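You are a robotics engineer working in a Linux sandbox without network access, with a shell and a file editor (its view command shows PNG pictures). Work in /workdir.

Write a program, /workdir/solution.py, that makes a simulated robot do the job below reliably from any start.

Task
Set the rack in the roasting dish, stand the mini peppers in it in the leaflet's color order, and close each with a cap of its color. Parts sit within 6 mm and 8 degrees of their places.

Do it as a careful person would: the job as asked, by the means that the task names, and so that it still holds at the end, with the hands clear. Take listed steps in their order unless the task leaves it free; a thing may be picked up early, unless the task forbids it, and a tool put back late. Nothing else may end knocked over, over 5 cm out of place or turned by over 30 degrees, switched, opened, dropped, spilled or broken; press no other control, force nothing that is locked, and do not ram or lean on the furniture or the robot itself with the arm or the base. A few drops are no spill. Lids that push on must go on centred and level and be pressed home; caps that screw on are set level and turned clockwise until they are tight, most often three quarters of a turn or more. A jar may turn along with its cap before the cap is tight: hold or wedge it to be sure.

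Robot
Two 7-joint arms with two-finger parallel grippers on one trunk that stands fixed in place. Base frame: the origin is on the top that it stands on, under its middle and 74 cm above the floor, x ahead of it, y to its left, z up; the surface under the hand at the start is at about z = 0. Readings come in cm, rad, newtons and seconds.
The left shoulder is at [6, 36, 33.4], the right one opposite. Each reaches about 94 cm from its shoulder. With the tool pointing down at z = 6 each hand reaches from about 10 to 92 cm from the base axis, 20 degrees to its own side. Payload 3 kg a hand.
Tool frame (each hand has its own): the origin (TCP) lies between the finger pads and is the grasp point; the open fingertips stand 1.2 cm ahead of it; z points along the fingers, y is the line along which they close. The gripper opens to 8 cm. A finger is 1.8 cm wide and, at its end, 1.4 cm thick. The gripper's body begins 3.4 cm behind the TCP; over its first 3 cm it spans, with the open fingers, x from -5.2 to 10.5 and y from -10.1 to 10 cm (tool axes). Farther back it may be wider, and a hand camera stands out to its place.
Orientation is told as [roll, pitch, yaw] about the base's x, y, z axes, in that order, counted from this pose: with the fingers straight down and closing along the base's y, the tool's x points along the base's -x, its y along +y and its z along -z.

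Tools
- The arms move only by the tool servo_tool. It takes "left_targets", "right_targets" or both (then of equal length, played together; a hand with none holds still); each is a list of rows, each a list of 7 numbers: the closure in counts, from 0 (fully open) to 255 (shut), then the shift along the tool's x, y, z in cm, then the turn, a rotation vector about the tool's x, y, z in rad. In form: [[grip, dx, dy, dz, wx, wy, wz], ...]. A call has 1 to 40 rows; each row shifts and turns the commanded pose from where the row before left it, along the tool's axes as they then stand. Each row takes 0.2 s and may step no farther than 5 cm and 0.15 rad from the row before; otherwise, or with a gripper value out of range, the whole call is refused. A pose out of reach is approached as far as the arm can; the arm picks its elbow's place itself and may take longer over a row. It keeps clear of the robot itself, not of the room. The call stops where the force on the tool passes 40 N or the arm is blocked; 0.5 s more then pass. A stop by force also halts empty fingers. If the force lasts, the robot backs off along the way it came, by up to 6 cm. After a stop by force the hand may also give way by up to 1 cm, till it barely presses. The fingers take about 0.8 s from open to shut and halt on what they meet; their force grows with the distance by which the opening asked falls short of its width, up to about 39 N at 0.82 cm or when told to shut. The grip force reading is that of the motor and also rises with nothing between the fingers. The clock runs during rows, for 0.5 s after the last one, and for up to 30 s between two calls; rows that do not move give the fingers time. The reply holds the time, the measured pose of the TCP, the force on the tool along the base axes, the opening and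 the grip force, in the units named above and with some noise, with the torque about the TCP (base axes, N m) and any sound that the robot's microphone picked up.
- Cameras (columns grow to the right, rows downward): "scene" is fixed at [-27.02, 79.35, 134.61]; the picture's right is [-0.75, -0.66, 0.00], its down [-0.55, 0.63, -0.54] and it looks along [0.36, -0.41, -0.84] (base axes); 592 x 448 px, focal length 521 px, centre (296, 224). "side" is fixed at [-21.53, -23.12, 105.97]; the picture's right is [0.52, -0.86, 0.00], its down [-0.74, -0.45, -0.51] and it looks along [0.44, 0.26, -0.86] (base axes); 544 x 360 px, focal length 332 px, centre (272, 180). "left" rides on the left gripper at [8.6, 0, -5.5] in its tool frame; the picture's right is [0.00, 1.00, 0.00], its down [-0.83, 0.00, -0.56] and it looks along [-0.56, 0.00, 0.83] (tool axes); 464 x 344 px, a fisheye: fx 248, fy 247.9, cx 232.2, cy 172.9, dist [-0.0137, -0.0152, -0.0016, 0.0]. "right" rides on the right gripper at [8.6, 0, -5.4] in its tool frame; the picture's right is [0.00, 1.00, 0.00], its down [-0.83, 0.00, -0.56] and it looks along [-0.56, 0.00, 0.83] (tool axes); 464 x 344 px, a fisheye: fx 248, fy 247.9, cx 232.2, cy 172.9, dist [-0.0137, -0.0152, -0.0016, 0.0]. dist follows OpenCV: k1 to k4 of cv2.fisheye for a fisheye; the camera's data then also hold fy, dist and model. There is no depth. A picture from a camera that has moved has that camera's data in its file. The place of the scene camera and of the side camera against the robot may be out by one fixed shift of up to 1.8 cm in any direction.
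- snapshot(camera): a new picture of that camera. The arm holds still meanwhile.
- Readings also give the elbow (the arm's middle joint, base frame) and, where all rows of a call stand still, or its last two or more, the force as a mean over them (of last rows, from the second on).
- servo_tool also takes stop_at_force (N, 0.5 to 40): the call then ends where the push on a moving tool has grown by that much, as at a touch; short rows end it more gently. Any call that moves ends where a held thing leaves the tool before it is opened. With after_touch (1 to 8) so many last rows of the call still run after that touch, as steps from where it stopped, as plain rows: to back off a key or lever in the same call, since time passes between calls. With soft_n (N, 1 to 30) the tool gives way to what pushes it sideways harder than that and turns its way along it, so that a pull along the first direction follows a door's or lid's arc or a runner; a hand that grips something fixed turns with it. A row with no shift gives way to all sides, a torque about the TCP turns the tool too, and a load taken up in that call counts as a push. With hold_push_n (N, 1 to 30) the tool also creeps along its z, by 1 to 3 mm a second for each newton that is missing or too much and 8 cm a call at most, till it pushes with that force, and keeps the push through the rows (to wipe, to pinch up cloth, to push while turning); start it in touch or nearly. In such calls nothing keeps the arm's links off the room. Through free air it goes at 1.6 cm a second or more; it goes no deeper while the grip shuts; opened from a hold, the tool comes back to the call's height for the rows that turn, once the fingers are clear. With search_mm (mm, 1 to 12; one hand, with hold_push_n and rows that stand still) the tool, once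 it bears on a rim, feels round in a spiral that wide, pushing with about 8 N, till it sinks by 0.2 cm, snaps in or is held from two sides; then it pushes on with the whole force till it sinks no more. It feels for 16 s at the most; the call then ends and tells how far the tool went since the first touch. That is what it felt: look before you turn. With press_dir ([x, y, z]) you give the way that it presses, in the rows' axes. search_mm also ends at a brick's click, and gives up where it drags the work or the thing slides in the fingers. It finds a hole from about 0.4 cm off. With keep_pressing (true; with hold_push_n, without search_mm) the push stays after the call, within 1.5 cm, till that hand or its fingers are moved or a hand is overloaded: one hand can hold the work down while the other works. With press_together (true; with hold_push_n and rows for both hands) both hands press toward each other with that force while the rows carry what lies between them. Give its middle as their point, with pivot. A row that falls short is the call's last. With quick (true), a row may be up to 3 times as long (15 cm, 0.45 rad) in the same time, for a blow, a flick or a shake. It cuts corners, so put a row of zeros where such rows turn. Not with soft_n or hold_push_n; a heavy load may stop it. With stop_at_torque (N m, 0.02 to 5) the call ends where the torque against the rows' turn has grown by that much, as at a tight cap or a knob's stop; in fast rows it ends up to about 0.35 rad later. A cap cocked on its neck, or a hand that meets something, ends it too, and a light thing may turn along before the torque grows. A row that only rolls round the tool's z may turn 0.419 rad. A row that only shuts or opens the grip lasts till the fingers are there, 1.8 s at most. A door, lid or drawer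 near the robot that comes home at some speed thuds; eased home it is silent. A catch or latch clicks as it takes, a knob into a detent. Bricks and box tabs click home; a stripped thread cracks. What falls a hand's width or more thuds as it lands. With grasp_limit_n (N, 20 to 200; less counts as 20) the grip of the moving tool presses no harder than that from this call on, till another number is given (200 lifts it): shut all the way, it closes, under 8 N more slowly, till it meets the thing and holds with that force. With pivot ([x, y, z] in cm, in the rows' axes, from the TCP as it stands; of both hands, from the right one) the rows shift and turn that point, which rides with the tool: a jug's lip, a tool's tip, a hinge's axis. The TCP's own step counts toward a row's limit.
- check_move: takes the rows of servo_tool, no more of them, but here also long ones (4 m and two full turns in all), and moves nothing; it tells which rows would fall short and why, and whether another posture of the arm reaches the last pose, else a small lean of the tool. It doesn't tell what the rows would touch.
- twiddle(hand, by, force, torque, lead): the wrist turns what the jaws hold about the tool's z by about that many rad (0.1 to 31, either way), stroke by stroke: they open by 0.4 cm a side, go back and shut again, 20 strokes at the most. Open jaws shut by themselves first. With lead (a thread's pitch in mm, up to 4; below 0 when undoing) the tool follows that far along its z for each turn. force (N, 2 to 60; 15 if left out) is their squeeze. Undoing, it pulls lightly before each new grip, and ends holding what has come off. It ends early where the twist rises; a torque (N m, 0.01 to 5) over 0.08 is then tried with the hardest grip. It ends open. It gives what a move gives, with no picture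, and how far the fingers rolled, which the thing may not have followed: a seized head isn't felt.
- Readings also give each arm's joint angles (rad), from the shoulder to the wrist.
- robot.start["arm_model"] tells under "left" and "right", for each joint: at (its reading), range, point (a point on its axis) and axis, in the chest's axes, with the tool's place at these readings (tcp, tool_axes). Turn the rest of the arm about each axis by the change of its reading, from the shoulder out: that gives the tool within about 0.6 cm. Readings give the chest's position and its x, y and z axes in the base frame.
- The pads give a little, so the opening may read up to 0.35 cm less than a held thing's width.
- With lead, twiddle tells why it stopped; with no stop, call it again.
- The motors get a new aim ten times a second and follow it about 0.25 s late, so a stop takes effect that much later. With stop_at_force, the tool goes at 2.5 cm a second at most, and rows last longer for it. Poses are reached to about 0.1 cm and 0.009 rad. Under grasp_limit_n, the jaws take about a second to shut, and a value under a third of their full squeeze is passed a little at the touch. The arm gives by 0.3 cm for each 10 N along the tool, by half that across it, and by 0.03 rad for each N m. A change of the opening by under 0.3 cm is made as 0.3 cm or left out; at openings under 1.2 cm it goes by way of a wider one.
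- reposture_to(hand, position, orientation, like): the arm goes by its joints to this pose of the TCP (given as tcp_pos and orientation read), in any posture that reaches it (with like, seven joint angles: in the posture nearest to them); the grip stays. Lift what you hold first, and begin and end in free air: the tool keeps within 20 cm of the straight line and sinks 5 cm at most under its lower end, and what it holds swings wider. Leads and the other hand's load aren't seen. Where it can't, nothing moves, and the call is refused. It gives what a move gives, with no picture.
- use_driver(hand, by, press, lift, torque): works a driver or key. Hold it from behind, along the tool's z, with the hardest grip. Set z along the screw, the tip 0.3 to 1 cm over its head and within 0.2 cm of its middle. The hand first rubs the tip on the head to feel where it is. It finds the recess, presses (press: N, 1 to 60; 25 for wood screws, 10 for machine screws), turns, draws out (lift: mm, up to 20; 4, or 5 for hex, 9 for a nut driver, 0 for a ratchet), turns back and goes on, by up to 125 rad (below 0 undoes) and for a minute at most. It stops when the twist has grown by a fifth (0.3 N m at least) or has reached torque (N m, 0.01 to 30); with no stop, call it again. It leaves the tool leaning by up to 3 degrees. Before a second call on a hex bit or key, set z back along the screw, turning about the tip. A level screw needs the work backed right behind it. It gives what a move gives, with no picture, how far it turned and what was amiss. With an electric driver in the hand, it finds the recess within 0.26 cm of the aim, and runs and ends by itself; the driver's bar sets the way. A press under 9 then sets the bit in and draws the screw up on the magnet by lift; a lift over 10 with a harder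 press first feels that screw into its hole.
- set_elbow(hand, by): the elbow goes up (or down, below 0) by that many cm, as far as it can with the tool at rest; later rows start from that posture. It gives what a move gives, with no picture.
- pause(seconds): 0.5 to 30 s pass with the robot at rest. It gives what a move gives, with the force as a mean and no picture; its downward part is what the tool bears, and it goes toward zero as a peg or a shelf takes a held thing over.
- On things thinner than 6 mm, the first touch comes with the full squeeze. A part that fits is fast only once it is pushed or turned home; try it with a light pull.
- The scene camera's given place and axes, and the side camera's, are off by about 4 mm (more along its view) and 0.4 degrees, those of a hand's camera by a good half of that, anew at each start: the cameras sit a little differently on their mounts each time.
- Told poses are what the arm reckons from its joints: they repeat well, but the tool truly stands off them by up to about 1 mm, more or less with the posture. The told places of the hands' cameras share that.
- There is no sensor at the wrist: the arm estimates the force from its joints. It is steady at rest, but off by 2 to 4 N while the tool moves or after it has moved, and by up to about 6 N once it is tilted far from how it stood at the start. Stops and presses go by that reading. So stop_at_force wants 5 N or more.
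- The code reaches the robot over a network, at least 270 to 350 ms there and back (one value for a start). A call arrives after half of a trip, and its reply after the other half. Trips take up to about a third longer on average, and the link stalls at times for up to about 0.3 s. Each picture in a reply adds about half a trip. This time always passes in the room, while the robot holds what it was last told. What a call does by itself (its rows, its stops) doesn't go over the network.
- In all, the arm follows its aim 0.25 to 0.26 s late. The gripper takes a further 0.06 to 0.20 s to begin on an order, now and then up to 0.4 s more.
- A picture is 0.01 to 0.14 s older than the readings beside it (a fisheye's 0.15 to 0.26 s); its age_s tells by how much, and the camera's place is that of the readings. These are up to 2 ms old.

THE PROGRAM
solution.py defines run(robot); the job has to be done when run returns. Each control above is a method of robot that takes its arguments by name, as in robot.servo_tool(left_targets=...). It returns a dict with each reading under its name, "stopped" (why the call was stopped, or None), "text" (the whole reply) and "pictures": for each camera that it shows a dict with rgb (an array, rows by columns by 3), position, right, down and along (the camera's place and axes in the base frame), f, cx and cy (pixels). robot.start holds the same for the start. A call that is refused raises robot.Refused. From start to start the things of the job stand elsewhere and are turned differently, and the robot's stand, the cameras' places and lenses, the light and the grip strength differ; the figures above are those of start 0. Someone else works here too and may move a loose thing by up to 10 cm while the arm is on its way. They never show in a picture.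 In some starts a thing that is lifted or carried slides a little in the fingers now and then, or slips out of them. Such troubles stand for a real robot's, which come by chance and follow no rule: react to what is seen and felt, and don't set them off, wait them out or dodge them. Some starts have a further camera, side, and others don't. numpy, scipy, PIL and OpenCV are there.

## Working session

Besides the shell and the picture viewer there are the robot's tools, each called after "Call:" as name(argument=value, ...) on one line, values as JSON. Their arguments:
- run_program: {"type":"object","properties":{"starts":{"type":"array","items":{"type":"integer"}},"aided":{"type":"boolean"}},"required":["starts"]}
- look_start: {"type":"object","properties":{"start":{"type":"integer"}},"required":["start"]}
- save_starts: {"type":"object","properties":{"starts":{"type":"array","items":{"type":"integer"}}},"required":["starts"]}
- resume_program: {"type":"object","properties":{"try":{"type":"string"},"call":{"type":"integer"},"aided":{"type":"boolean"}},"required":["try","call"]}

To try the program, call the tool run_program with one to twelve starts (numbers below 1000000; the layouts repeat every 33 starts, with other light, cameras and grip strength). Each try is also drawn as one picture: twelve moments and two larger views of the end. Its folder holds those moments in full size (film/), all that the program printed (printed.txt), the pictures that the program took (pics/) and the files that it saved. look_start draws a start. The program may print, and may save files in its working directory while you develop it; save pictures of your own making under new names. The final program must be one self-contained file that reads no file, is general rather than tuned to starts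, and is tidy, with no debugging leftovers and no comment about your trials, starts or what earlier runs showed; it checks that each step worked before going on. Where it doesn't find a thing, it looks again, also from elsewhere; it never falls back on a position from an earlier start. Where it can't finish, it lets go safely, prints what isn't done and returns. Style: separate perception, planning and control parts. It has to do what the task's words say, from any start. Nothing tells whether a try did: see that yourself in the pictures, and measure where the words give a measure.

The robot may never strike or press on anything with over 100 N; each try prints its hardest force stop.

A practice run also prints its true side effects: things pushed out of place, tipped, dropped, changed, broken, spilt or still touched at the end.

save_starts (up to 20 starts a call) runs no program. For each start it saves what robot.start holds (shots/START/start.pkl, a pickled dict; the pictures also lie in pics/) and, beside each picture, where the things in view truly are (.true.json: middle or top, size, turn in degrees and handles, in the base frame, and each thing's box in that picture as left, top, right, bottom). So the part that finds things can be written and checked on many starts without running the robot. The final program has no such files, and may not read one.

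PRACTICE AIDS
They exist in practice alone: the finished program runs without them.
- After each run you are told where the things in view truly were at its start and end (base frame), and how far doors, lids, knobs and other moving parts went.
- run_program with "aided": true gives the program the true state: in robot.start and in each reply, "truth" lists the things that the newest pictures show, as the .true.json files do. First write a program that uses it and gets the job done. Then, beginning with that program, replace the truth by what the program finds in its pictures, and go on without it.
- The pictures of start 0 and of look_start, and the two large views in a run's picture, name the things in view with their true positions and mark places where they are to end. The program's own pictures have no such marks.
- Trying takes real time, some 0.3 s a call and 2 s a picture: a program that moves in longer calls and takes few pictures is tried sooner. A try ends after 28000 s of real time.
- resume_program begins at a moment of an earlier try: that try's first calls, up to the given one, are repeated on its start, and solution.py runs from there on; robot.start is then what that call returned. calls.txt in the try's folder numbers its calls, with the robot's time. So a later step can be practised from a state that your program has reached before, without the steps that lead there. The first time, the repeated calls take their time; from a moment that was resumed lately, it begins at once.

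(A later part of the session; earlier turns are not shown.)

```bash
cd /workdir; cat src/50_plan.py src/60_transfer.py
```

```text
# ----------------------------------------------------------------------------------------------
# Planning: postures and paths
# ----------------------------------------------------------------------------------------------

LINK_MARGIN, SELF_MARGIN, PATH_MARGIN, BUMP_MARGIN = 1.5, 1.0, 2.0, 6.0
JOINT_WEIGHTS = np.array([1.0, 1.0, 1.0, 1.0, 0.7, 0.7, 0.5])
CAMERA_MOUNT = pose((8.6, 0, -5.5), np.array([(0, 1, 0), (-0.827, 0, -0.562), (-0.562, 0, 0.827)]).T)


def travel(q_from, q_to):
    return np.linalg.norm((q_from - q_to) * JOINT_WEIGHTS, axis=-1)


class Space:
    """The free space of one arm, with the other arm standing still."""

    def __init__(self, arms, hand, postures, solids):
        other = other_hand(hand)
        self.hand, self.arm, self.q = hand, arms[hand], postures[hand]
        self.column = base_solids(self.arm)
        self.solids = solids + base_solids(arms[other]) + arm_solids(arms[other], postures[other])

    def hand_room(self, tools, spheres):
        return clearance(self.solids + self.column, placed(tools, spheres))

    def arm_room(self, q):
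        """How far the links keep from the room, the arm itself and its bumps, beyond their margins."""
        links, tool = self.arm.link_balls(q)
        outline = np.vstack([balls(grid((0,), (-7.6, 0, 7.6), (-6.5,)), 3.4), balls([(9.2, 0, -6.4)], 2.1),
                             balls([(0, 7.6, -13.7)], 2.4)])
        far_end = np.concatenate([links[..., 10:, :], placed(tool, outline)], -2)
        apart = far_end[..., :, None, :] - links[..., None, :4, :] * (1, 1, 1, -1)
        own = np.min(np.linalg.norm(apart[..., :3], axis=-1) - apart[..., 3], (-1, -2))
        own = np.minimum(own, clearance(self.column, links[..., 8:, :]))
        room = np.minimum(clearance(self.solids, links) - LINK_MARGIN, own - SELF_MARGIN)
        for bump in self.arm.bumps:
            room = np.minimum(room, np.linalg.norm(links - bump, axis=-1)[..., 10:].max(-1) - BUMP_MARGIN)
        return room

    def strain(self, q, room):
        """The cost of a posture: near an obstacle, near a joint limit or with the wrist twisted."""
        return (0.25 * np.maximum(3.0 - room, 0) ** 2 + 6.0 * np.maximum(0.4 - self.arm.slack(q), 0)
                + 0.15 * (q[..., 2] ** 2 + q[..., 4] ** 2))

    def stances(self, tools, rolls=36):
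        """The free postures for the tool poses: (index of the pose, posture, cost).

        For a pose nearby they include the posture that a straight move from here ends in.
        """
        index, q = self.arm.postures(tools, rolls)
        here = self.arm.forward(self.q)[0]
        near = np.flatnonzero((np.linalg.norm(tools[:, :3, 3] - here[:3, 3], axis=1) < 14.0)
                              & (np.sum(tools[:, :3, :3] * here[:3, :3], (1, 2)) > 1 + 2 * np.cos(0.5)))
        if len(near):
            glided = self.arm.follow(np.tile(self.q, (len(near), 1)), tools[near])[:, -1]
            good = self.arm.slack(glided) > 0.1
            index, q = np.r_[index, near[good]], np.r_[q, glided[good]]
        room = self.arm_room(q)
        free = room > 0
        return index[free], q[free], self.strain(q[free], room[free])

    def passable(self, q_from, q_to, spheres, margin, keep_level):
        q = np.linspace(q_from, q_to, 3 + int(np.abs(q_to - q_from).max() / 0.035))
        tools = self.arm.forward(q)[0]
        points = tools[:, :3, 3]
        if points[:, 2].min() < points[[0, -1], 2].min() - 4.0:
            return False
        if np.linalg.norm(points - np.linspace(points[0], points[-1], len(q)), axis=1).max() > 17.0:
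            return False
        if keep_level and dot(tools[:, 2, :3], tools[0, 2, :3]).min() < np.cos(keep_level):
            return False
        room = self.arm_room(q)
        if room.min() < min(0.0, room[0] - 0.1, room[-1] - 0.1):
            return False
        room = self.hand_room(tools, spheres)
        return room.min() >= min(margin, room[0] - 0.1, room[-1] - 0.1)

    def route(self, goal, spheres, rng, barred=(), keep_level=None):
        """Postures to go through, joint by joint, from the present one to the goal; or None."""
        ends = np.array([self.q, goal])
        tools = self.arm.forward(ends)[0]
        lifted = [self.arm.follow(ends, raised(tools, height))[:, -1] for height in (6, 14, 24)]
        for spread in (0.15, 0.35, 0.7):
            anchors = np.concatenate([ends] + lifted)
            share = rng.random((160, 1))
            extra = (share * anchors[0::2][rng.integers(4, size=160)]
                     + (1 - share) * anchors[1::2][rng.integers(4, size=160)] + rng.normal(0, spread, (160, 7)))
            extra = np.concatenate(lifted + [extra])
            free = (self.arm.slack(extra) > 0.1) & (self.arm_room(extra) > 0.5)
            free &= self.hand_room(self.arm.forward(extra)[0], spheres) > PATH_MARGIN + 0.5
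            nodes = np.concatenate([ends, extra[free][:70]])
            path = self.search(nodes, spheres, barred, keep_level)
            if path is not None:
                return path
        return None

    def search(self, nodes, spheres, barred, keep_level):
        """The shortest way from node 0 to node 1; edges are checked only once they are on it."""
        lengths = travel(nodes[:, None], nodes[None]) + 0.4
        for q_from, q_to in barred:
            lengths[np.outer(travel(nodes, q_from) < 0.1, travel(nodes, q_to) < 0.1)] = np.inf
        checked = set()
        for _ in range(150):
            before = dijkstra(np.where(np.isfinite(lengths), lengths, 0), indices=0, return_predecessors=True)[1]
            if before[1] < 0:
                return None
            path = [1]
            while path[0] != 0:
                path.insert(0, before[path[0]])
            for edge in zip(path, path[1:]):
                if edge not in checked and not self.passable(*nodes[list(edge)], spheres, PATH_MARGIN, keep_level):
                    lengths[edge] = lengths[edge[::-1]] = np.inf
                    break
                checked.add(edge)
            else:
                return nodes[path[1:]]
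        return None

    def rest(self, corner):
        """A posture with the hand drawn up and out of the other arm's way."""
        x, y, z = self.arm.shoulder
        spots = [(x + ahead, max(y + np.sign(y) * 25, corner[1] + 17), z + 10) for ahead in (30, 36)]
        _, q, strain = self.stances(pose(spots, TOOL_DOWN))
        return q[np.argmin(strain + 0.3 * np.abs(q[:, 6]))] if len(q) else self.q

    def lookouts(self, target, distance, spheres, slant=0.0, heading=None, away_from=None, count=4):
        """Postures, best first, whose camera sees the target from about that distance.

        slant is the angle of the line of sight from the vertical; heading, if given, is the way
        that the camera faces; away_from is a point that the camera should keep well off.
        """
        headings = np.arange(16) * np.pi / 8 if heading is None else heading + np.array([0, -0.2, 0.2])
        options = grid(headings, slant + np.array([0, -0.25, 0.25]), (1.0, 1.25, 1.6))
        facing = turn(UP, options[:, 0])
        sight = facing @ turn((0, 1, 0), -options[:, 1]) @ -UP
        pitch = np.radians(34 - 8) - options[:, 1]
        tools = pose(rotation=facing @ turn((0, 1, 0), pitch) @ TOOL_DOWN)
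        eyes = np.asarray(target) - sight * distance * options[:, 2:]
        tools[:, :3, 3] = eyes - tools[:, :3, :3] @ CAMERA_MOUNT[:3, 3]
        cost = 4.0 * np.abs(options[:, 1] - slant) + 4.0 * (options[:, 2] - 1)
        if heading is not None:
            cost += 3.0 * np.abs(options[:, 0] - heading)
        if away_from is not None:
            cost += 12.0 * np.maximum(dot(-sight, unit(np.asarray(away_from) - target)) - 0.75, 0)
        free = np.flatnonzero(self.hand_room(tools, spheres) > PATH_MARGIN + 1.0)
        index, q, strain = self.stances(tools[free], rolls=24)
        total = cost[free[index]] + strain + travel(q, self.q)
        return distinct(q[np.argsort(total)], count)


def distinct(postures, count):
    """The first few postures that differ clearly from each other."""
    chosen = []
    while len(postures) and len(chosen) < count:
        chosen.append(postures[0])
        postures = postures[travel(postures, postures[0]) > 0.5]
    return chosen


# ----------------------------------------------------------------------------------------------
# Planning: grips, and where to take a part next
# ----------------------------------------------------------------------------------------------

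HOVER, LOW_HOVER, HOVER_PLAY = 9.0, 5.0, 3.0
LEVELS = np.array([0.0, 1.0, 2.5, 4.5, 6.5, HOVER])
SPINS = pose(rotation=turn(UP, np.radians(np.arange(0, 360, 15))))
RELEASE_PLAY, EASY_COST = 1.2, 9.0


@dataclass
class Grips:
    """Ways to hold a part across one width: tool poses in the part's frame, and their costs."""
    tools: np.ndarray
    width: float
    costs: np.ndarray


def side_grips(heights, width, contact, lean=0.0, straight_cost=0.0):
    """Grips across the part's axis at every pitch. The pads touch it contact ahead of the TCP;
    lean moves that spot toward the lower corner of pitched pads."""
    pitch, height = grid(np.radians(np.arange(-180, 180, 10)), heights).T
    turned = turn((0, 1, 0), pitch) @ TOOL_DOWN
    spot = np.stack(np.broadcast_arrays(-lean * np.sin(pitch) * (np.cos(pitch) > 0), 0.0, contact), -1)
    tools = pose(np.outer(height, UP) - (turned @ spot[..., None])[..., 0], turned)
    return Grips(tools, width, 0.5 * np.abs(height - heights[0]) + straight_cost * (np.abs(np.sin(pitch)) < 0.1))


def knob_grips():
    grips = side_grips((4.0,), 2 * KNOB_RADIUS, 0.4)
    return Grips((SPINS[:, None] @ grips.tools).reshape(-1, 4, 4), grips.width, np.tile(grips.costs, len(SPINS)))


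def end_grips():
    """Grips of a pepper from its bottom to its mouth, deep and shallow, at twice as many spins."""
    turned = [((0, 0, 1), (side, 0, 0), (0, side, 0)) for side in (1, -1)]
    tools = [pose(rotation=turn(UP, spin)) @ pose((-short, 0, PEPPER_HEIGHT / 2), turned)
             for short, spin in grid((0.2, 0.8), np.radians((0, 7.5)))]
    return Grips(np.concatenate(tools), PEPPER_HEIGHT, np.repeat((1.0, 2.0), 4))


# Pads that lie straight along a pepper's ribs are apt to cling to it.
GRIPS = {RACK: [knob_grips()], PEPPER: [side_grips((3.9, 4.5, 3.2), 4.9, 0.4, straight_cost=1.5), end_grips()],
         CAP: [side_grips((1.05,), 4.6, 0.7, lean=0.9)]}
HIGH_CAP_GRIPS = [side_grips((1.45,), 4.6, 0.7, lean=0.9)]      # they keep off the pepper under a cap


def skewed_styles(amount, cost):
    skews = amount * np.array([(0.2, 0, 0), (-0.2, 0, 0), (0, 0, 0.25), (0, 0, -0.25)])
    return [(1.9, pose(rotation=skew), rise, cost + 1.5 * (rise < HOVER))
            for skew in Rotation.from_rotvec(skews).as_matrix() for rise in (HOVER, LOW_HOVER)]


# Ways to come at a part, in groups from roomy to cramped: (play of the fingers, their skew, rise, cost).
PICK_STYLES = ([(2.4, pose(), HOVER, 0.0), (1.4, pose(), HOVER, 1.0)],
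               [(1.9, pose(), LOW_HOVER, 3.0)] + skewed_styles(1.0, 4.0), skewed_styles(1.8, 10.0))


@dataclass
class Stop:
    """One end of a transfer: the tool's pose, the posture a rise above it and the fingers' opening."""
    hand: str
    tool: np.ndarray
    hover: np.ndarray
    rise: float
    gap: float
    part_pose: np.ndarray
    cost: float
    skew: np.ndarray = field(default_factory=pose)      # of the fingers; the part turns by it as they close


@dataclass
class Transfer:
    part: Part
    pick: Stop
    place: Stop
    width: float
    cost: float


@dataclass
class Move:
    """A transfer and its end: a hole, one of some poses aside, or for the rack the dish."""
    transfer: Transfer
    hole: int = None
    aside: np.ndarray = None

    def goals(self, world, part):
        """The poses at which the part may be left as the world now stands; None if there is none."""
        if part.shape is RACK:
            return spun(RACK, world.rack_seat(part.pose))
        if any(part is world.seated(part.shape, hole) for hole in range(len(HOLES))):
            return None
        if self.aside is not None:
            return self.aside
        if part.shape is not world.next_shape() or part.colour != world.order[self.hole]:
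            return None
        return spun(part.shape, world.aim(part.shape, self.hole))


def on_a_pepper(shape, T):
    return shape is CAP and T[2, 3] > DISH_FLOOR + RACK_TOP + 1.0


def spun(shape, T):
    """The poses that are as good as this one for a part of that shape."""
    if shape is RACK:
        return T[None]
    return (T if tilt_of(T) < 0.01 else axis_pose(T[:3, 3], T[:3, 2])) @ SPINS


def approaches(space, tools, gap, rise, shunned):
    """For each tool pose: the cost of coming down onto it from so far above, and the posture to start from."""
    costs, hovers = np.full(len(tools), np.inf), np.zeros((len(tools), 7))
    spheres = hand_balls(gap)
    keep = np.flatnonzero((tools[:, 2, 2] < -0.3) & (np.abs(tools[:, 2, 1]) < 0.35))
    room = np.full(len(keep), np.inf)
    for level in LEVELS * rise / HOVER:
        here = space.hand_room(raised(tools[keep], level), spheres)
        room = np.minimum(room, here + (0.5 if level == 0 else 0))
        keep, room = keep[here > 0.1], room[here > 0.1]
    index, q, strain = space.stances(tools[keep], rolls=24)
    total = (strain + 0.5 * travel(q, space.q) + 4.0 * np.maximum(1.0 - room[index], 0) ** 2
             + 3.0 * (1 + tools[keep[index], 2, 2]) + 4.0 * np.abs(tools[keep[index], 2, 1])
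             + 0.03 * np.maximum(-np.sign(space.arm.shoulder[1]) * tools[keep[index], 1, 3], 0))
    order = np.lexsort((total, index))
    best = order[np.arange(len(order)) - np.searchsorted(index[order], index[order]) < 3]
    index, q, total = keep[index[best]], q[best], total[best]
    if len(index) == 0:
        return costs, hovers
    above = raised(tools[index], rise)
    way_up = space.arm.follow(q, above)
    room = space.arm_room(way_up[:, 1::2]).min(1)
    reached = np.linalg.norm(space.arm.forward(way_up[:, -1])[0][:, :3, 3] - above[:, :3, 3], axis=1) < 0.2
    total += 2.0 * np.maximum(travel(way_up[:, -1], q) - 0.6, 0) + 0.25 * np.maximum(2.0 - room, 0) ** 2
    total += 1.0 * ~space.arm.akin(way_up[:, -1], space.q, HOVER_PLAY)
    for posture in shunned:
        tool = space.arm.forward(posture)[0]
        alike = (np.abs(dot(above[:, :3, 1], tool[:3, 1])) > 0.9) & (dot(above[:, :3, 2], tool[:3, 2]) > 0.9)
        total += 2.5 * (alike & (np.linalg.norm(above[:, :3, 3] - tool[:3, 3], axis=1) < 2.5))
        total += 2.5 * (travel(way_up[:, -1], posture) < 0.4)
    good = np.flatnonzero(reached & (room > 0) & (space.arm.slack(way_up).min(1) > 0.1))
    for k in good[np.argsort(-total[good])]:
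        costs[index[k]], hovers[index[k]] = total[k], way_up[k, -1]
    return costs, hovers


class Planner:
    """Plans transfers in a given world. The arm that isn't used is taken to be at rest."""

    def __init__(self, arms, postures, rests, shunned):
        self.arms, self.postures, self.rests, self.shunned = arms, postures, rests, shunned
        self.known_picks = {}

    def space(self, world, hand):
        return Space(self.arms, hand, {**self.rests, hand: self.postures[hand]}, world_solids(world))

    def stops(self, world, hand, poses, grips, gap, rise=HOVER):
        """For each grip: the best stop with the part at one of the poses, or None."""
        tools, gap = poses[:, None] @ grips, min(gap, FULL_GAP)
        costs, hovers = approaches(self.space(world, hand), tools.reshape(-1, 4, 4), gap, rise, self.shunned[hand])
        costs, hovers = costs.reshape(tools.shape[:2]), hovers.reshape(*tools.shape[:2], 7)
        return [Stop(hand, tools[i, j], hovers[i, j], rise, gap, poses[i], costs[i, j])
                if costs[i, j] < np.inf else None for j, i in enumerate(costs.argmin(0))]

    def picks(self, world, hand, part, grips):
        """For each grip: the best stop that takes the part, in the roomiest style that can."""
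        def stops(play, skew, rise, cost):
            return [stop and replace(stop, cost=stop.cost + cost, skew=skew)
                    for stop in self.stops(world, hand, poses, grips.tools @ skew, grips.width + play, rise)]

        key = (hand, part, id(grips))
        if key not in self.known_picks:
            poses = spun(part.shape, part.pose)
            if on_a_pepper(part.shape, part.pose):
                poses = poses[np.abs(poses[:, 2, 1]) < 0.13]    # both pads level with its rim
            for styles in PICK_STYLES:
                self.known_picks[key] = [cheapest(alike) for alike in zip(*(stops(*style) for style in styles))]
                if any(self.known_picks[key]) or part.shape is RACK:
                    break
        return self.known_picks[key]

    def places(self, world, hand, part, grips, width, goals):
        """For each grip: the best stop that leaves the part at one of the goals."""
        world = world.without(part)
        others = [solid for other in world.parts for solid in part_solids(other)]
        lowered = np.stack([placed(raised(goals, level), part_balls(part.shape)) for level in LEVELS])
        free = clearance(others, lowered).min(0) > -0.3
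        if not free.any():
            return [None] * len(grips)
        return self.stops(world, hand, goals[free], grips, width + RELEASE_PLAY)

    def place(self, world, hand, part, grip, width, goals):
        """The best stop for a part that is held; a pepper or a cap may lean a little, as it rights itself."""
        if part.shape is RACK:
            return self.places(world, hand, part, grip[None], width, goals)[0]
        grip = pose(rotation=turn(UP, np.pi / 2 - np.arctan2(grip[1, 1], grip[0, 1]))) @ grip
        middle = part.shape.middle * UP
        for angles in ((0.0,), (-0.06, 0.06), (-0.12, 0.12)):
            leans = pose(middle, turn((0, 1, 0), angles)) @ pose(-middle)
            stop = cheapest(self.places(world, hand, part, leans @ grip, width, goals))
            if stop:
                return stop
        return None

    def can_place(self, world, part, goals):
        """Whether any grip at all could leave the part at one of the goals."""
        return any(any(self.places(world, hand, part, grips.tools, grips.width, goals))
                   for grips in GRIPS[part.shape] for hand in HANDS)

    def transfer(self, world, part, goals, hands=HANDS):
        """The cheapest way to carry the part to one of the goals in one go: (pick, place, width)."""
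        best, least = None, np.inf
        ways = HIGH_CAP_GRIPS if on_a_pepper(part.shape, part.pose) else GRIPS[part.shape]
        for hand in hands:
            reach = np.linalg.norm(np.vstack([part.centre, goals[0, :3, 3]]) - self.arms[hand].shoulder, axis=1)
            for grips in ways if reach.max() < 94 else ():
                picks = self.picks(world, hand, part, grips)
                usable = [j for j, pick in enumerate(picks) if pick]
                places = self.places(world, hand, part, grips.tools[usable], grips.width, goals) if usable else ()
                for j, place in zip(usable, places):
                    cost = picks[j].cost + grips.costs[j] + place.cost if place else np.inf
                    if cost < least:
                        best, least = Transfer(part, picks[j], place, grips.width, cost), cost
        return best

    def way(self, world, part, goals, stages, limit):
        """The first transfer on a way to the goals with so many stops between, and its goals."""
        if stages == 0:
            transfer = self.transfer(world, part, goals)
            return (transfer, goals) if transfer and transfer.cost < limit else None
        for between in set_down_poses(world, part, self.arms, goals[0, :3, 3], upright=stages == 1):
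            transfer = self.transfer(world, part, between)
            if transfer and transfer.cost < limit:
                moved = replace(part, pose=come_to_rest(part, transfer.place.part_pose))
                later = replace(world, parts=world.without(part).parts + [moved])
                if self.way(later, moved, goals, stages - 1, limit):
                    return transfer, between
        return None

    def next_move(self, world):
        """The handiest move that brings the job on; failing that, one that gets a part out of the way."""
        shape = world.next_shape()
        if shape is RACK:
            in_the_way = [part for part in world.parts
                          if world.in_dish(part) or within(world.rack, RACK_HALF, part.centre)]
            transfer = self.transfer(world, world.rack_part(), spun(RACK, world.rack_seat(world.rack)))
            return self.move_aside(world, in_the_way) or (transfer and Move(transfer))
        for stray in world.strays():
            if move := self.move_aside(world, [stray]) or self.make_way_to(world, stray):
                return move
        holes = sorted(world.open_holes(shape), key=lambda hole: min(
            np.linalg.norm(world.seat(PEPPER, hole)[:2, 3] - arm.shoulder[:2]) for arm in self.arms.values()))
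        pairs = [(part, hole) for hole in holes for part in world.loose(shape) if part.colour == world.order[hole]]
        for stages, limit in ((0, EASY_COST), (1, EASY_COST), (0, 2 * EASY_COST), (1, 2 * EASY_COST),
                              (2, 2 * EASY_COST), (0, np.inf), (1, np.inf), (2, np.inf)):
            for part, hole in list(pairs):
                goals = spun(shape, world.aim(shape, hole))
                if (stages, limit) == (1, EASY_COST) and not self.can_place(world, part, goals):
                    pairs.remove((part, hole))
                elif way := self.way(world, part, goals, stages, limit):
                    return Move(way[0], aside=way[1]) if stages else Move(way[0], hole=hole)
        return self.move_aside(world, sorted(world.loose(shape), key=world.in_dish, reverse=True))

    def move_aside(self, world, parts):
        for part in parts:
            for upright in (True, False):
                for goals in set_down_poses(world, part, self.arms, part.centre, upright):
                    transfer = self.transfer(world, part, goals)
                    if transfer:
                        return Move(transfer, aside=goals)
        return None

    def make_way_to(self, world, stray):
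        """A move that takes away what most bars the hand from a part in the dish, if that is of any use."""
        alone = replace(stray)
        move = self.move_aside(replace(world, parts=[alone, *filterfalse(world.in_dish, world.parts)]), [alone])
        if move is None:
            return None
        pick = move.transfer.pick
        path = np.stack([placed(raised(pick.tool, level), hand_balls(pick.gap)) for level in LEVELS])
        room = {part: clearance(part_solids(part), path).min() for part in world.without(stray).parts
                if world.in_dish(part) and not world.is_capped(part)}
        return self.move_aside(world, [part for part in sorted(room, key=room.get) if room[part] < 1.0])


def cheapest(stops):
    return min(filter(None, stops), key=lambda stop: stop.cost, default=None)


def come_to_rest(part, T):
    """Where a part that is let go at a pose ends: a slightly tilted one rights itself."""
    if tilt_of(T) > 1.2:
        return T
    return pose((*T[:2, 3], body_points(replace(part, pose=T))[:, 2].min()))


def free_spots(world, part, arms, toward, count=5):
    """Level, roomy spots (x, y, height) on or beside the boards, handy for a part bound for a point.
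    If both arms reach none of the best, one that they do is added."""
    spots = grid(np.arange(16, 62, 2), np.arange(-56, 84, 2), [0])
    near, level = np.zeros(len(spots), bool), np.ones(len(spots), bool)
    for half, board in world.boards:
        inside = within(board, np.array(half) - 3.0, spots)
        near |= within(board, np.array(half) + (4.0, 14.0), spots)
        level &= inside | ~within(board, np.array(half) + 4.5, spots)
        spots[inside, 2] = BOARD_TOP
    spots = spots[near & level]
    obstacles = world_solids(replace(world.without(part), boards=[]))[1:]
    room = clearance(obstacles, balls(spots + 2.5 * UP, 2.6)[:, None], limit=10.0)
    radius = np.array([np.linalg.norm(spots[:, :2] - arm.shoulder[:2], axis=1) for arm in arms.values()])
    cost = (0.03 * (np.linalg.norm(spots - part.centre, axis=1) + np.linalg.norm(spots - toward, axis=1))
            - 0.4 * room + 0.15 * np.maximum(34 - radius.min(0), 0))
    shared, chosen = radius.max(0) < 65, []
    for i in np.argsort(cost):
        wanted = len(chosen) < count or shared[i] and not shared[chosen].any()
        if wanted and room[i] > 2.5 and np.all(np.linalg.norm(spots[chosen] - spots[i], axis=1) > 9.0):
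            chosen.append(i)
    return spots[chosen]


def resting_at(part, spot, tilt, headings):
    """Poses of a part that just touches a spot with its axis so far tilted toward the headings."""
    T = pose(rotation=turn((0, 1, 0), tilt))
    lowest, centre = body_points(replace(part, pose=T))[:, 2].min(), replace(part, pose=T).centre
    T[:3, 3] = -centre[0], 0, -lowest
    return pose(spot) @ headings @ T


def set_down_poses(world, part, arms, toward, upright):
    """Sets of poses, best first, at which a part could be put down to take it anew."""
    spots = free_spots(world, part, arms, toward)
    if upright:
        for tilt in (0.0, 0.25) if part.shape is PEPPER else (0.0, 0.45, 0.9):
            for spot in spots:
                yield np.concatenate([resting_at(part, spot, way * tilt, SPINS) for way in {1, -1 if tilt else 1}])
    else:
        tilt = PEPPER.rests[1] if part.shape is PEPPER else CAP.rests[2]
        for spot in spots[:3]:
            for heading in SPINS[::4]:
                yield spun(part.shape, resting_at(part, spot, tilt, heading))
```

```bash
cd /workdir; cat src/10_model.py; grep -E "next_move|PRINT|take " runs/036_start281/trace.txt | cut -c1-170 | sed -n 1,200p
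```

```text
# ----------------------------------------------------------------------------------------------
# The things of the job
# ----------------------------------------------------------------------------------------------

COLOURS = ("red", "orange", "yellow", "green")

DISH_HALF, DISH_RIM, DISH_FLOOR, DISH_WALL = (17.25, 9.5), 3.4, 0.4, 0.3
RACK_HALF, RACK_TOP = (16.65, 8.9), 2.4
KNOB_RADIUS, KNOB_TOP = 0.87, 5.0
HOLES, HOLE_RADIUS = grid((4.3, -4.3), (12.0, 4.0, -4.0, -12.0))[:, ::-1], 2.55
BOARD_HALVES, BOARD_TOP = ((16.4, 8.95), (15.85, 8.0)), 1.0
SHEET_WIDTH, SHEET_HEIGHT, SHEET_LEAN, SHEET_FOOT = 42.0, 29.7, np.radians(25), 20.0
PLAN_SCALE = (0.304, 0.318)     # of the leaflet's drawing of the rack from above


@dataclass(frozen=True, eq=False)
class Shape:
    """A kind of part. Its origin is the middle of its bottom, and its z points to its top."""
    name: str
    middle: float           # height of its middle
    profile: tuple = ()     # (height, radius) of the coloured skin, which has four lobes
    rests: tuple = (0.0,)   # tilts at which it lies still


RACK = Shape("rack", RACK_TOP)
PEPPER = Shape("pepper", 2.9, ((0.0, 1.25), (0.35, 1.74), (1.1, 2.07), (2.4, 2.36), (4.2, 2.55), (5.6, 2.5)),
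               rests=(0.0, np.radians(85), np.pi))
CAP = Shape("cap", 1.2, ((0.7, 2.39), (1.2, 2.37), (1.67, 2.11), (2.03, 1.42)),
            rests=(0.0, np.radians(27), np.radians(130)))
PLUG, CALYX, STEM = ((0.0, 1.35), (0.7, 1.65)), ((1.9, 1.0),), ((2.2, 0.5), (3.9, 0.8))
PEPPER_HEIGHT, LOBES = 5.6, 0.028
MOUTH = ((PEPPER_HEIGHT, 1.94),)


@dataclass(eq=False)
class Part:
    shape: Shape
    colour: str
    pose: np.ndarray
    views: list = field(default_factory=list)   # the latest pictures that show it at this pose
    score: float = 0.0                          # how well it matched them, up to 1
    proven: bool = False                        # seen well from two places, or held
    tint: float = 0.0                           # the evidence that it is orange rather than red

    @property
    def centre(self):
        return self.pose[:3, 3] + self.shape.middle * self.pose[:3, 2]

    @property
    def oddness(self):
        """From 0 at a tilt at which the part lies still to 1 at one at which it needs a prop."""
        return np.clip(np.abs(np.array(self.shape.rests) - tilt_of(self.pose)).min() / 0.3 - 0.5, 0, 1)

    @property
    def credit(self):
        return self.score - 0.15 * self.oddness

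    def become(self, other):
        vars(self).update(vars(other))

    def add_tint(self, tint):
        self.tint += tint
        if self.colour in ("red", "orange"):
            self.colour = "orange" if self.tint > 0 else "red"

    def __str__(self):
        return f"{self.colour} {self.shape.name}"


def atop(pepper):
    """The pose of a cap that closes an upright pepper."""
    mouth = apply(pepper.pose, [(0, 0, PEPPER_HEIGHT)])[0]
    return flat_pose(*mouth[:2], yaw_of(pepper.pose), DISH_FLOOR + PEPPER_HEIGHT - PLUG[1][0])


@dataclass
class World:
    """What is known of the table. Dish, rack and boards have their x along their long side."""
    corner: np.ndarray = field(default_factory=lambda: np.array([66.0, -51.0]))
    leaflet: np.ndarray = None
    order: list = None                              # the colour of each hole
    dish: np.ndarray = None
    rack: np.ndarray = None                         # None while it is carried
    boards: list = field(default_factory=list)      # (half sizes, pose)
    parts: list = field(default_factory=list)       # the peppers and caps that are not being carried
    doubts: set = field(default_factory=set)        # "dish" or "rack", if it may have been moved

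    def without(self, part):
        return replace(self, rack=None if part.shape is RACK else self.rack,
                       parts=[other for other in self.parts if other is not part])

    def rack_part(self):
        return Part(RACK, "steel", self.rack)

    def rack_seated(self):
        if self.rack is None:
            return False
        miss = to_local(self.dish, self.rack[:3, 3]) - DISH_FLOOR * UP
        return np.all(np.abs(miss) < (0.9, 0.9, 0.3)) and tilt_of(self.rack) < 0.02

    def rack_seat(self, rack):
        """Where the rack belongs, the same way round as at a pose that it has."""
        return self.dish @ flat_pose(0, 0, np.pi * (dot(rack[:3, 0], self.dish[:3, 0]) < 0), DISH_FLOOR)

    def in_dish(self, part):
        return within(self.dish, DISH_HALF, part.centre)

    def in_a_hole(self, part):
        """Whether the part is a pepper that stands on the dish's floor in one of the rack's holes."""
        return (part.shape is PEPPER and self.rack_seated() and tilt_of(part.pose) < 0.25
                and part.pose[2, 3] < DISH_FLOOR + 1.0
                and np.linalg.norm(to_local(self.rack, part.centre)[:2] - HOLES, axis=1).min() < 1.2)

    def filled(self):
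        """Whether peppers stand in the rack; it then can only move along with the dish."""
        return any(map(self.in_a_hole, self.parts))

    def is_capped(self, part):
        return part.shape is PEPPER and any(
            cap.shape is CAP and np.linalg.norm(to_local(part.pose, cap.centre) - (PEPPER_HEIGHT + 0.5) * UP) < 2.0
            for cap in self.parts)

    def pepper_under(self, part):
        """If the part is a cap that sits on a pepper in a hole, be it cocked: that pepper."""
        if part.shape is CAP and tilt_of(part.pose) < 0.6:
            for pepper in filter(self.in_a_hole, self.parts):
                if np.linalg.norm(to_local(atop(pepper), part.centre) - CAP.middle * UP) < 1.5:
                    return pepper
        return None

    def seat(self, shape, hole):
        """Where the pepper of a hole belongs, or its cap."""
        if shape is PEPPER:
            return flat_pose(*apply(self.rack, [(*HOLES[hole], 0)])[0, :2], yaw_of(self.rack), DISH_FLOOR)
        return atop(self.seated(PEPPER, hole))

    def aim(self, shape, hole):
        """A seat, shifted within its play so that the offsets of rack, pepper and cap don't add up."""
        seat = self.seat(shape, hole)
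        shifts = apply(self.dish, np.c_[HOLES, np.zeros(len(HOLES))]) - seat[:3, 3] * (1, 1, 0)
        shift = 0.5 * min(shifts, key=np.linalg.norm)
        return pose(shift * min(1.0, 0.15 / (np.linalg.norm(shift) + 1e-9))) @ seat

    def seated(self, shape, hole):
        """The part that sits as it should at a hole, or None."""
        if not self.rack_seated() or (shape is CAP and not self.seated(PEPPER, hole)):
            return None
        seat = self.seat(shape, hole)
        for part in self.parts:
            miss = part.centre - apply(seat, [(0, 0, shape.middle)])[0]
            if (part.shape is shape and part.colour == self.order[hole] and np.linalg.norm(miss[:2]) < 0.9
                    and abs(miss[2]) < 0.5 and tilt_of(part.pose) < np.radians(8)):
                return part
        return None

    def open_holes(self, shape):
        return [hole for hole in range(len(HOLES)) if not self.seated(shape, hole)]

    def loose(self, shape):
        """The parts of a shape that have yet to be placed: of each colour the likeliest two in all."""
        placed = [self.seated(shape, hole) for hole in range(len(HOLES))]
        loose = []
        for colour in COLOURS:
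            alike = [part for part in self.parts if part.shape is shape and part.colour == colour]
            alike.sort(key=lambda part: (part not in placed, not part.proven, -part.score))
            loose += [part for part in alike[:self.order.count(colour)] if part not in placed]
        return loose

    def strays(self):
        """The parts that have fallen into the dish, but neither into a hole nor onto a pepper."""
        return [part for shape in (PEPPER, CAP) for part in self.loose(shape)
                if part.proven and self.in_dish(part) and not (self.in_a_hole(part) or self.pepper_under(part))]

    def missing(self, shape):
        return len(self.open_holes(shape)) - sum(part.proven for part in self.loose(shape))

    def next_shape(self):
        if not self.rack_seated():
            return RACK
        return PEPPER if self.open_holes(PEPPER) else CAP

    def undone(self):
        if self.order is None:
            return ["the rack", "all peppers", "all caps"]
        return ["the rack"] * (not self.rack_seated()) + [
            f"{self.order[hole]} {shape.name} {hole + 1}" for shape in (PEPPER, CAP) for hole in self.open_holes(shape)]

#36 t78 c20 next_move -> steel rack hole None cost 3.9
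#40 t86 c21 take steel rack c[22.9, 60.3, 2.4] tilt0 s0.00 v0 UNPROVEN | left tcp[23.0, 60.2, 4.4] z[-0.29, 0.19, -0.94] cost0.7 | left tcp[26.4, 19.6, 4.8] z[-0.28, 0.19
#69 t139 c26 next_move -> orange pepper hole 7 cost 5.2
#74 t150 c27 take orange pepper c[33.11, -21.03, 3.92] tilt1 s0.97 v3 | right tcp[33.2, -21.1, 5.3] z[-0.29, 0.18, -0.94] cost0.6 | right tcp[23.0, 31.9, 4.7] z[-0.22, 0.
#87 t177 c30 next_move -> green pepper hole 6 cost 4.9
#91 t187 c31 take green pepper c[31.32, -39.36, 3.94] tilt0 s0.95 v3 | right tcp[31.4, -39.4, 5.3] z[-0.33, 0.08, -0.94] cost0.8 | right tcp[22.5, 23.9, 4.7] z[-0.28, 0.1
#104 t215 c32 next_move -> yellow pepper hole 5 cost 7.4
#108 t222 c33 take yellow pepper c[19.58, -36.08, 3.89] tilt3 s0.99 v3 | right tcp[19.8, -36.1, 5.8] z[-0.73, 0.04, -0.68] cost2.4 | right tcp[22.1, 16.0, 5.2] z[-0.76, 0
#119 t246 c35 next_move -> red pepper hole 3 cost 7.3
#125 t259 c35 take red pepper c[37.86, -30.89, 2.47] tilt86 s0.87 v3 | right tcp[39.6, -31.5, 2.9] z[-0.55, 0.21, -0.81] cost1.0 | right tcp[31.6, 31.2, 5.2] z[-0.51, 0.5
#140 t292 c39 next_move -> yellow pepper hole 2 cost 4.2
#144 t300 c40 take yellow pepper c[32.34, -12.52, 3.94] tilt1 s0.93 v3 | right tcp[32.4, -12.5, 5.3] z[-0.13, -0.1, -0.99] cost0.4 | right tcp[31.0, 23.5, 4.7] z[-0.16, -
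#156 t326 c45 next_move -> green pepper hole 1 cost 3.9
#160 t337 c47 take green pepper c[18.67, -9.96, 3.81] tilt3 s0.94 v3 | right tcp[18.7, -9.9, 5.2] z[0.03, -0.3, -0.95] cost0.6 | right tcp[30.4, 15.5, 4.7] z[0.23, -0.26,
#171 t363 c48 next_move -> orange pepper hole 0 cost 6.8
#177 t376 c49 take orange pepper c[29.15, -16.51, 3.51] tilt89 s1.00 v3 | left tcp[27.9, -16.2, 3.8] z[0.73, -0.16, -0.66] cost2.0 | left tcp[30.1, 7.2, 4.6] z[-0.28, 0.5
#185 t395 c49 PRINT DROP orange pepper [ 8.3  7.3 13.1]
#188 t402 c49 PRINT Trying again: the orange pepper slipped out of the fingers.
#195 t415 c51 next_move -> orange pepper hole None cost 7.8
#202 t430 c52 take orange pepper c[26.21, 10.65, 5.25] tilt87 s0.96 v3 | right tcp[25.8, 10.7, 5.6] z[0.29, -0.02, -0.96] cost1.6 | right tcp[32.3, -14.2, 4.3] z[-0.81, 0
#219 t468 c56 next_move -> red pepper hole None cost 14.8
#228 t489 c57 take red pepper c[66.26, -25.84, 2.36] tilt84 s0.93 v3 | right tcp[65.7, -25.4, 2.7] z[0.83, -0.21, -0.51] cost10.6 | right tcp[47.8, -26.0, 3.3] z[0.09, 0.
#242 t520 c61 next_move -> red pepper hole None cost 9.5
#247 t532 c61 take red pepper c[51.22, -24.86, 2.44] tilt86 s0.91 v3 | right tcp[51.6, -24.7, 2.8] z[-0.08, -0.27, -0.96] cost2.3 | right tcp[47.7, -23.9, 3.6] z[0.79, -0
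#259 t558 c66 next_move -> red pepper hole None cost 3.4
#263 t570 c68 take red pepper c[47.26, -23.63, 2.92] tilt1 s0.99 v2 | right tcp[47.3, -23.7, 4.3] z[-0.14, 0.09, -0.99] cost0.3 | right tcp[46.1, -24.0, 4.3] z[-0.15, 0.0
#279 t604 c74 next_move -> red pepper hole None cost 1.0
#287 t621 c77 take red pepper c[46.1, -24.14, 2.94] tilt1 s1.00 v3 | right tcp[46.1, -24.2, 4.3] z[-0.15, 0.03, -0.99] cost0.2 | right tcp[46.1, -24.0, 4.3] z[-0.17, 0.0,
#297 t644 c82 next_move -> red pepper hole None cost 0.5
#305 t661 c86 take red pepper c[45.97, -24.04, 2.92] tilt1 s0.98 v3 | right tcp[46.0, -23.9, 4.3] z[-0.04, -0.19, -0.98] cost0.3 | right tcp[46.0, -23.9, 4.3] z[-0.09, -0
#315 t683 c91 next_move -> red pepper hole None cost 0.5
#323 t702 c95 take red pepper c[46.0, -23.96, 2.95] tilt2 s0.96 v3 | right tcp[46.1, -23.9, 4.3] z[-0.21, -0.04, -0.98] cost0.3 | right tcp[46.1, -24.0, 4.3] z[-0.17, 0.0
#334 t725 c100 next_move -> red pepper hole None cost 0.5
#342 t743 c104 take red pepper c[46.1, -24.03, 2.97] tilt2 s1.00 v3 | right tcp[46.1, -24.1, 4.4] z[-0.04, 0.14, -0.99] cost0.3 | right tcp[46.0, -24.1, 4.3] z[-0.04, 0.1
#353 t767 c110 next_move -> red pepper hole None cost 0.5
#361 t785 c113 take red pepper c[46.02, -23.99, 2.94] tilt1 s1.00 v3 | right tcp[46.1, -24.0, 4.3] z[-0.15, 0.04, -0.99] cost0.2 | right tcp[46.1, -24.0, 4.3] z[-0.17, 0.
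#371 t807 c119 next_move -> red pepper hole None cost 0.5
#379 t825 c123 take red pepper c[46.03, -23.84, 2.93] tilt1 s0.99 v3 | right tcp[46.1, -23.7, 4.3] z[-0.07, -0.18, -0.98] cost0.3 | right tcp[46.0, -23.9, 4.3] z[-0.09, -
#390 t849 c129 next_move -> red pepper hole None cost 0.5
#398 t868 c132 take red pepper c[45.84, -24.08, 2.99] tilt2 s0.95 v3 | right tcp[46.0, -24.1, 4.4] z[-0.21, 0.05, -0.98] cost0.3 | right tcp[46.1, -24.0, 4.3] z[-0.17, 0.
#409 t891 c138 next_move -> red pepper hole None cost 0.5
#417 t910 c141 take red pepper c[46.22, -24.05, 2.92] tilt0 s0.98 v3 | right tcp[46.3, -24.1, 4.3] z[-0.16, 0.05, -0.99] cost0.2 | right tcp[46.1, -24.0, 4.3] z[-0.17, 0.
#429 t934 c147 next_move -> red pepper hole None cost 1.0
#436 t950 c151 take red pepper c[46.19, -24.64, 2.94] tilt1 s0.99 v3 | right tcp[46.2, -24.6, 4.3] z[-0.16, -0.02, -0.99] cost0.2 | right tcp[46.1, -24.0, 4.3] z[-0.17, -
#448 t975 c157 next_move -> red pepper hole None cost 1.0
#455 t991 c161 take red pepper c[46.19, -24.56, 2.95] tilt1 s0.99 v3 | right tcp[46.2, -24.5, 4.3] z[-0.16, -0.02, -0.99] cost0.2 | right tcp[46.1, -24.0, 4.3] z[-0.17, -
#468 t1017 c166 next_move -> red pepper hole None cost 1.0
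#475 t1033 c170 take red pepper c[46.0, -24.42, 2.96] tilt1 s1.00 v3 | right tcp[46.1, -24.4, 4.4] z[-0.16, -0.01, -0.99] cost0.2 | right tcp[46.1, -24.0, 4.3] z[-0.17, 0
#487 t1058 c177 next_move -> red pepper hole None cost 1.7
#494 t1074 c180 take red pepper c[45.86, -24.68, 2.95] tilt1 s0.99 v3 | right tcp[45.9, -24.7, 4.3] z[-0.16, -0.03, -0.99] cost0.2 | right tcp[46.1, -24.0, 4.3] z[-0.17, 
#505 t1097 c186 next_move -> red pepper hole None cost 0.5
#513 t1115 c189 take red pepper c[46.1, -23.86, 2.92] tilt1 s0.98 v3 | right tcp[46.1, -23.8, 4.3] z[-0.08, -0.18, -0.98] cost0.3 | right tcp[46.0, -23.9, 4.3] z[-0.09, -
#524 t1138 c194 next_move -> red pepper hole None cost 0.5
#532 t1156 c197 take red pepper c[45.96, -23.86, 2.95] tilt1 s0.99 v3 | right tcp[46.0, -23.8, 4.3] z[-0.16, -0.04, -0.99] cost0.3 | right tcp[46.1, -24.0, 4.3] z[-0.17, 
#545 t1182 c203 next_move -> red pepper hole None cost 1.1
#552 t1197 c206 take red pepper c[46.05, -24.8, 2.95] tilt1 s0.99 v3 | right tcp[46.1, -24.8, 4.3] z[-0.15, -0.04, -0.99] cost0.4 | right tcp[46.1, -24.0, 4.3] z[-0.17, -
#566 t1228 c206 PRINT Not in place: orange pepper 1, red pepper 5, orange cap 1, green cap 2, yellow cap 3, red cap 4, red cap 5, yellow cap 6, green cap 7, orange cap 8.
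```

```bash
cd /workdir; cat dev/rp.py | head -70; cat dev/stray.py; cat dev/ov.py | head -40
```

```text
"""helpers to replay planning on a logged world"""
import sys,time;sys.path.insert(0,'/workdir/dev')
from ov import *
np.set_printoptions(precision=2,suppress=True,linewidth=200)
def setup(run,i=None):
    D=getlog(run);i=len(D['log'])-1 if i is None else i
    W=mkworld(worldat(D,i));st=D['log'][i][2]['state']
    for p in W.parts: p.proven=p.score>0.8
    arms={h:S.Arm(D['start'],h) for h in S.HANDS};q={h:np.array(st[h+'_joint angles']) for h in S.HANDS}
    q0={h:np.array(D['start'][h+'_joint angles']) for h in S.HANDS}
    rests={h:S.Space(arms,h,q0,S.world_solids(W)).rest(W.corner) for h in S.HANDS}
    return W,S.Planner(arms,q,rests,{h:[] for h in S.HANDS})
def near(W,x,y): return min(W.parts,key=lambda p:np.linalg.norm(p.centre[:2]-(x,y)))
def picks(W,P,p):
    print(p,p.centre,p.pose[:3,2])
    for h in S.HANDS:
        for g in S.GRIPS[p.shape]:
            ps=[x for x in P.picks(W,h,p,g) if x];b=S.cheapest(ps)
            print('  ',h,g.width,len(ps),b and (round(b.cost,1),b.tool[:3,2],b.tool[:3,1],b.gap))
from rp import *
import signal
from multiprocessing import Pool
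def one(a):
    run,xy=a;out=[]
    W,P=setup(run);p=near(W,*xy);D=getlog(run);n=len(D['log'])
    rec=[]
    if "278" in run or "280" in run: W.parts.remove(p)
    for i in range(n-8,n):
        v=mkview(D,i);S.update_parts(W,v,rec);rec=rec[-3:]+[v]
    p=near(W,*xy);out.append('%s %s %s tilt %.0f s%.2f %s'%(run,p,p.centre,np.degrees(S.tilt_of(p.pose)),p.score,p.proven))
    def stop(*a): raise TimeoutError
    signal.signal(signal.SIGALRM,stop);signal.alarm(120)
    try:
      for k in range(20):
        if not W.undone(): break
        t=time.process_time();P.known_picks={};m=P.next_move(W)
        if m is None: out.append('  none %.0fs'%(time.process_time()-t));break
        q=m.transfer.part;c=q.centre;q.pose=S.come_to_rest(q,m.transfer.place.part_pose) if m.aside is not None else m.transfer.place.part_pose
        out.append('  %s %s -> %s tilt %.0f hole %s cost %.1f %.0fs'%(q,c,q.centre,np.degrees(S.tilt_of(q.pose)),m.hole,m.transfer.cost,time.process_time()-t))
    except TimeoutError: out.append('TIMEOUT')
    signal.alarm(0)
    return '\n'.join(out+[str(W.undone())])
with Pool(2) as p:
    for r in p.imap(one,(('035_start277',(26.4,33.8)),('035_start278',(32.4,8.2)),('035_start280',(35.2,23.3)),('034_start267',(32.8,18.6)))): print(r)
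"""ov.py RUN cols scale idx... : pictures with the believed world drawn in"""
import sys,pickle,numpy as np,cv2
sys.path.insert(0,'/workdir/dev')
import data; from data import S,dots,bright; from mont import mont
SH={'pepper':S.PEPPER,'cap':S.CAP,'rack':S.RACK}
_c={}
def getlog(run):
    if run not in _c: _c[run]=pickle.load(open(f'/workdir/runs/{run}/log.pkl','rb'))
    return _c[run]
def mkworld(d):
    W=S.World(corner=d['corner'],leaflet=d['leaflet'],order=d['order'],dish=d['dish'],rack=d['rack'],boards=list(d['boards']))
    W.parts=[S.Part(SH[s],c,T,[],sc) for s,c,T,sc,n in d['parts']]
    return W
def worldat(D,i):
    ks=[k for k in D['worlds'] if k<=i]; return D['worlds'][max(ks) if ks else min(D['worlds'])]
def mkview(D,i):
    t,h,r=D['log'][i];st=r['state'];d=worldat(D,i)
    if 'casts' not in D: D['casts']={k:[S.View(q['pictures'][k],k,data.tool_of(q['state'],k),8,np.eye(4)).cast for t2,k2,q in D['log'][:30] if k2==k] for k in S.HANDS}
    v=S.View(r['pictures'][h],h,data.tool_of(st,h),st[h+'_finger_gap'],d['mounts'][h],(),D['casts'][h]);v.bgr=np.dstack(v.maps["rgb"][::-1]).astype(np.uint8);v.tag=t;v.state=st
    return v
COL={'red':(255,0,255),'orange':(0,200,255),'yellow':(255,255,255),'green':(255,255,0)}
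def draw(W,v,load=None,sc=2):
    im=cv2.resize(bright(v.bgr),None,fx=sc,fy=sc,interpolation=cv2.INTER_CUBIC)
    if W.dish is not None: dots(im,v.project(S.DISH_EDGES.at(W.dish)[0]),(255,0,0),sc)
    if W.rack is not None: dots(im,v.project(S.RACK_EDGES.at(W.rack)[0]),(0,255,0),sc)
    for p in W.parts+([load] if load else []):
        if p.shape is S.RACK: dots(im,v.project(S.RACK_EDGES.at(p.pose)[0]),(0,255,0),sc);continue
        if S.dot(S.unit(p.centre-v.eye),v.frame[:3,2])<0.3: continue
        for pts,l in S.pieces(W,p,v.eye): dots(im,v.project(S.contour(v,pts,24)[0]),COL[p.colour],sc,0.8)
        u=v.project(p.centre)*sc;cv2.putText(im,'%s%.2f'%(p.shape.name[0],p.score),(int(u[0])-18,int(u[1])),0,0.42,(255,255,255),1,cv2.LINE_AA)
    return im
def show(run,idx,cols,scale,out='/workdir/view/a.png'):
    D=getlog(run);ims=[]
    for i in idx:
        d=worldat(D,i);W=mkworld(d);l=d['load']
        ims.append(draw(W,mkview(D,i),l and S.Part(SH[l[0]],l[1],l[2],[],l[3])))
    mont(ims,cols,out,scale/2,[f'{i} {D["log"][i][0]} {D["log"][i][1]}' for i in idx])
if __name__=='__main__': show(sys.argv[1],[int(a) for a in sys.argv[4:]],int(sys.argv[2]),float(sys.argv[3]))
```

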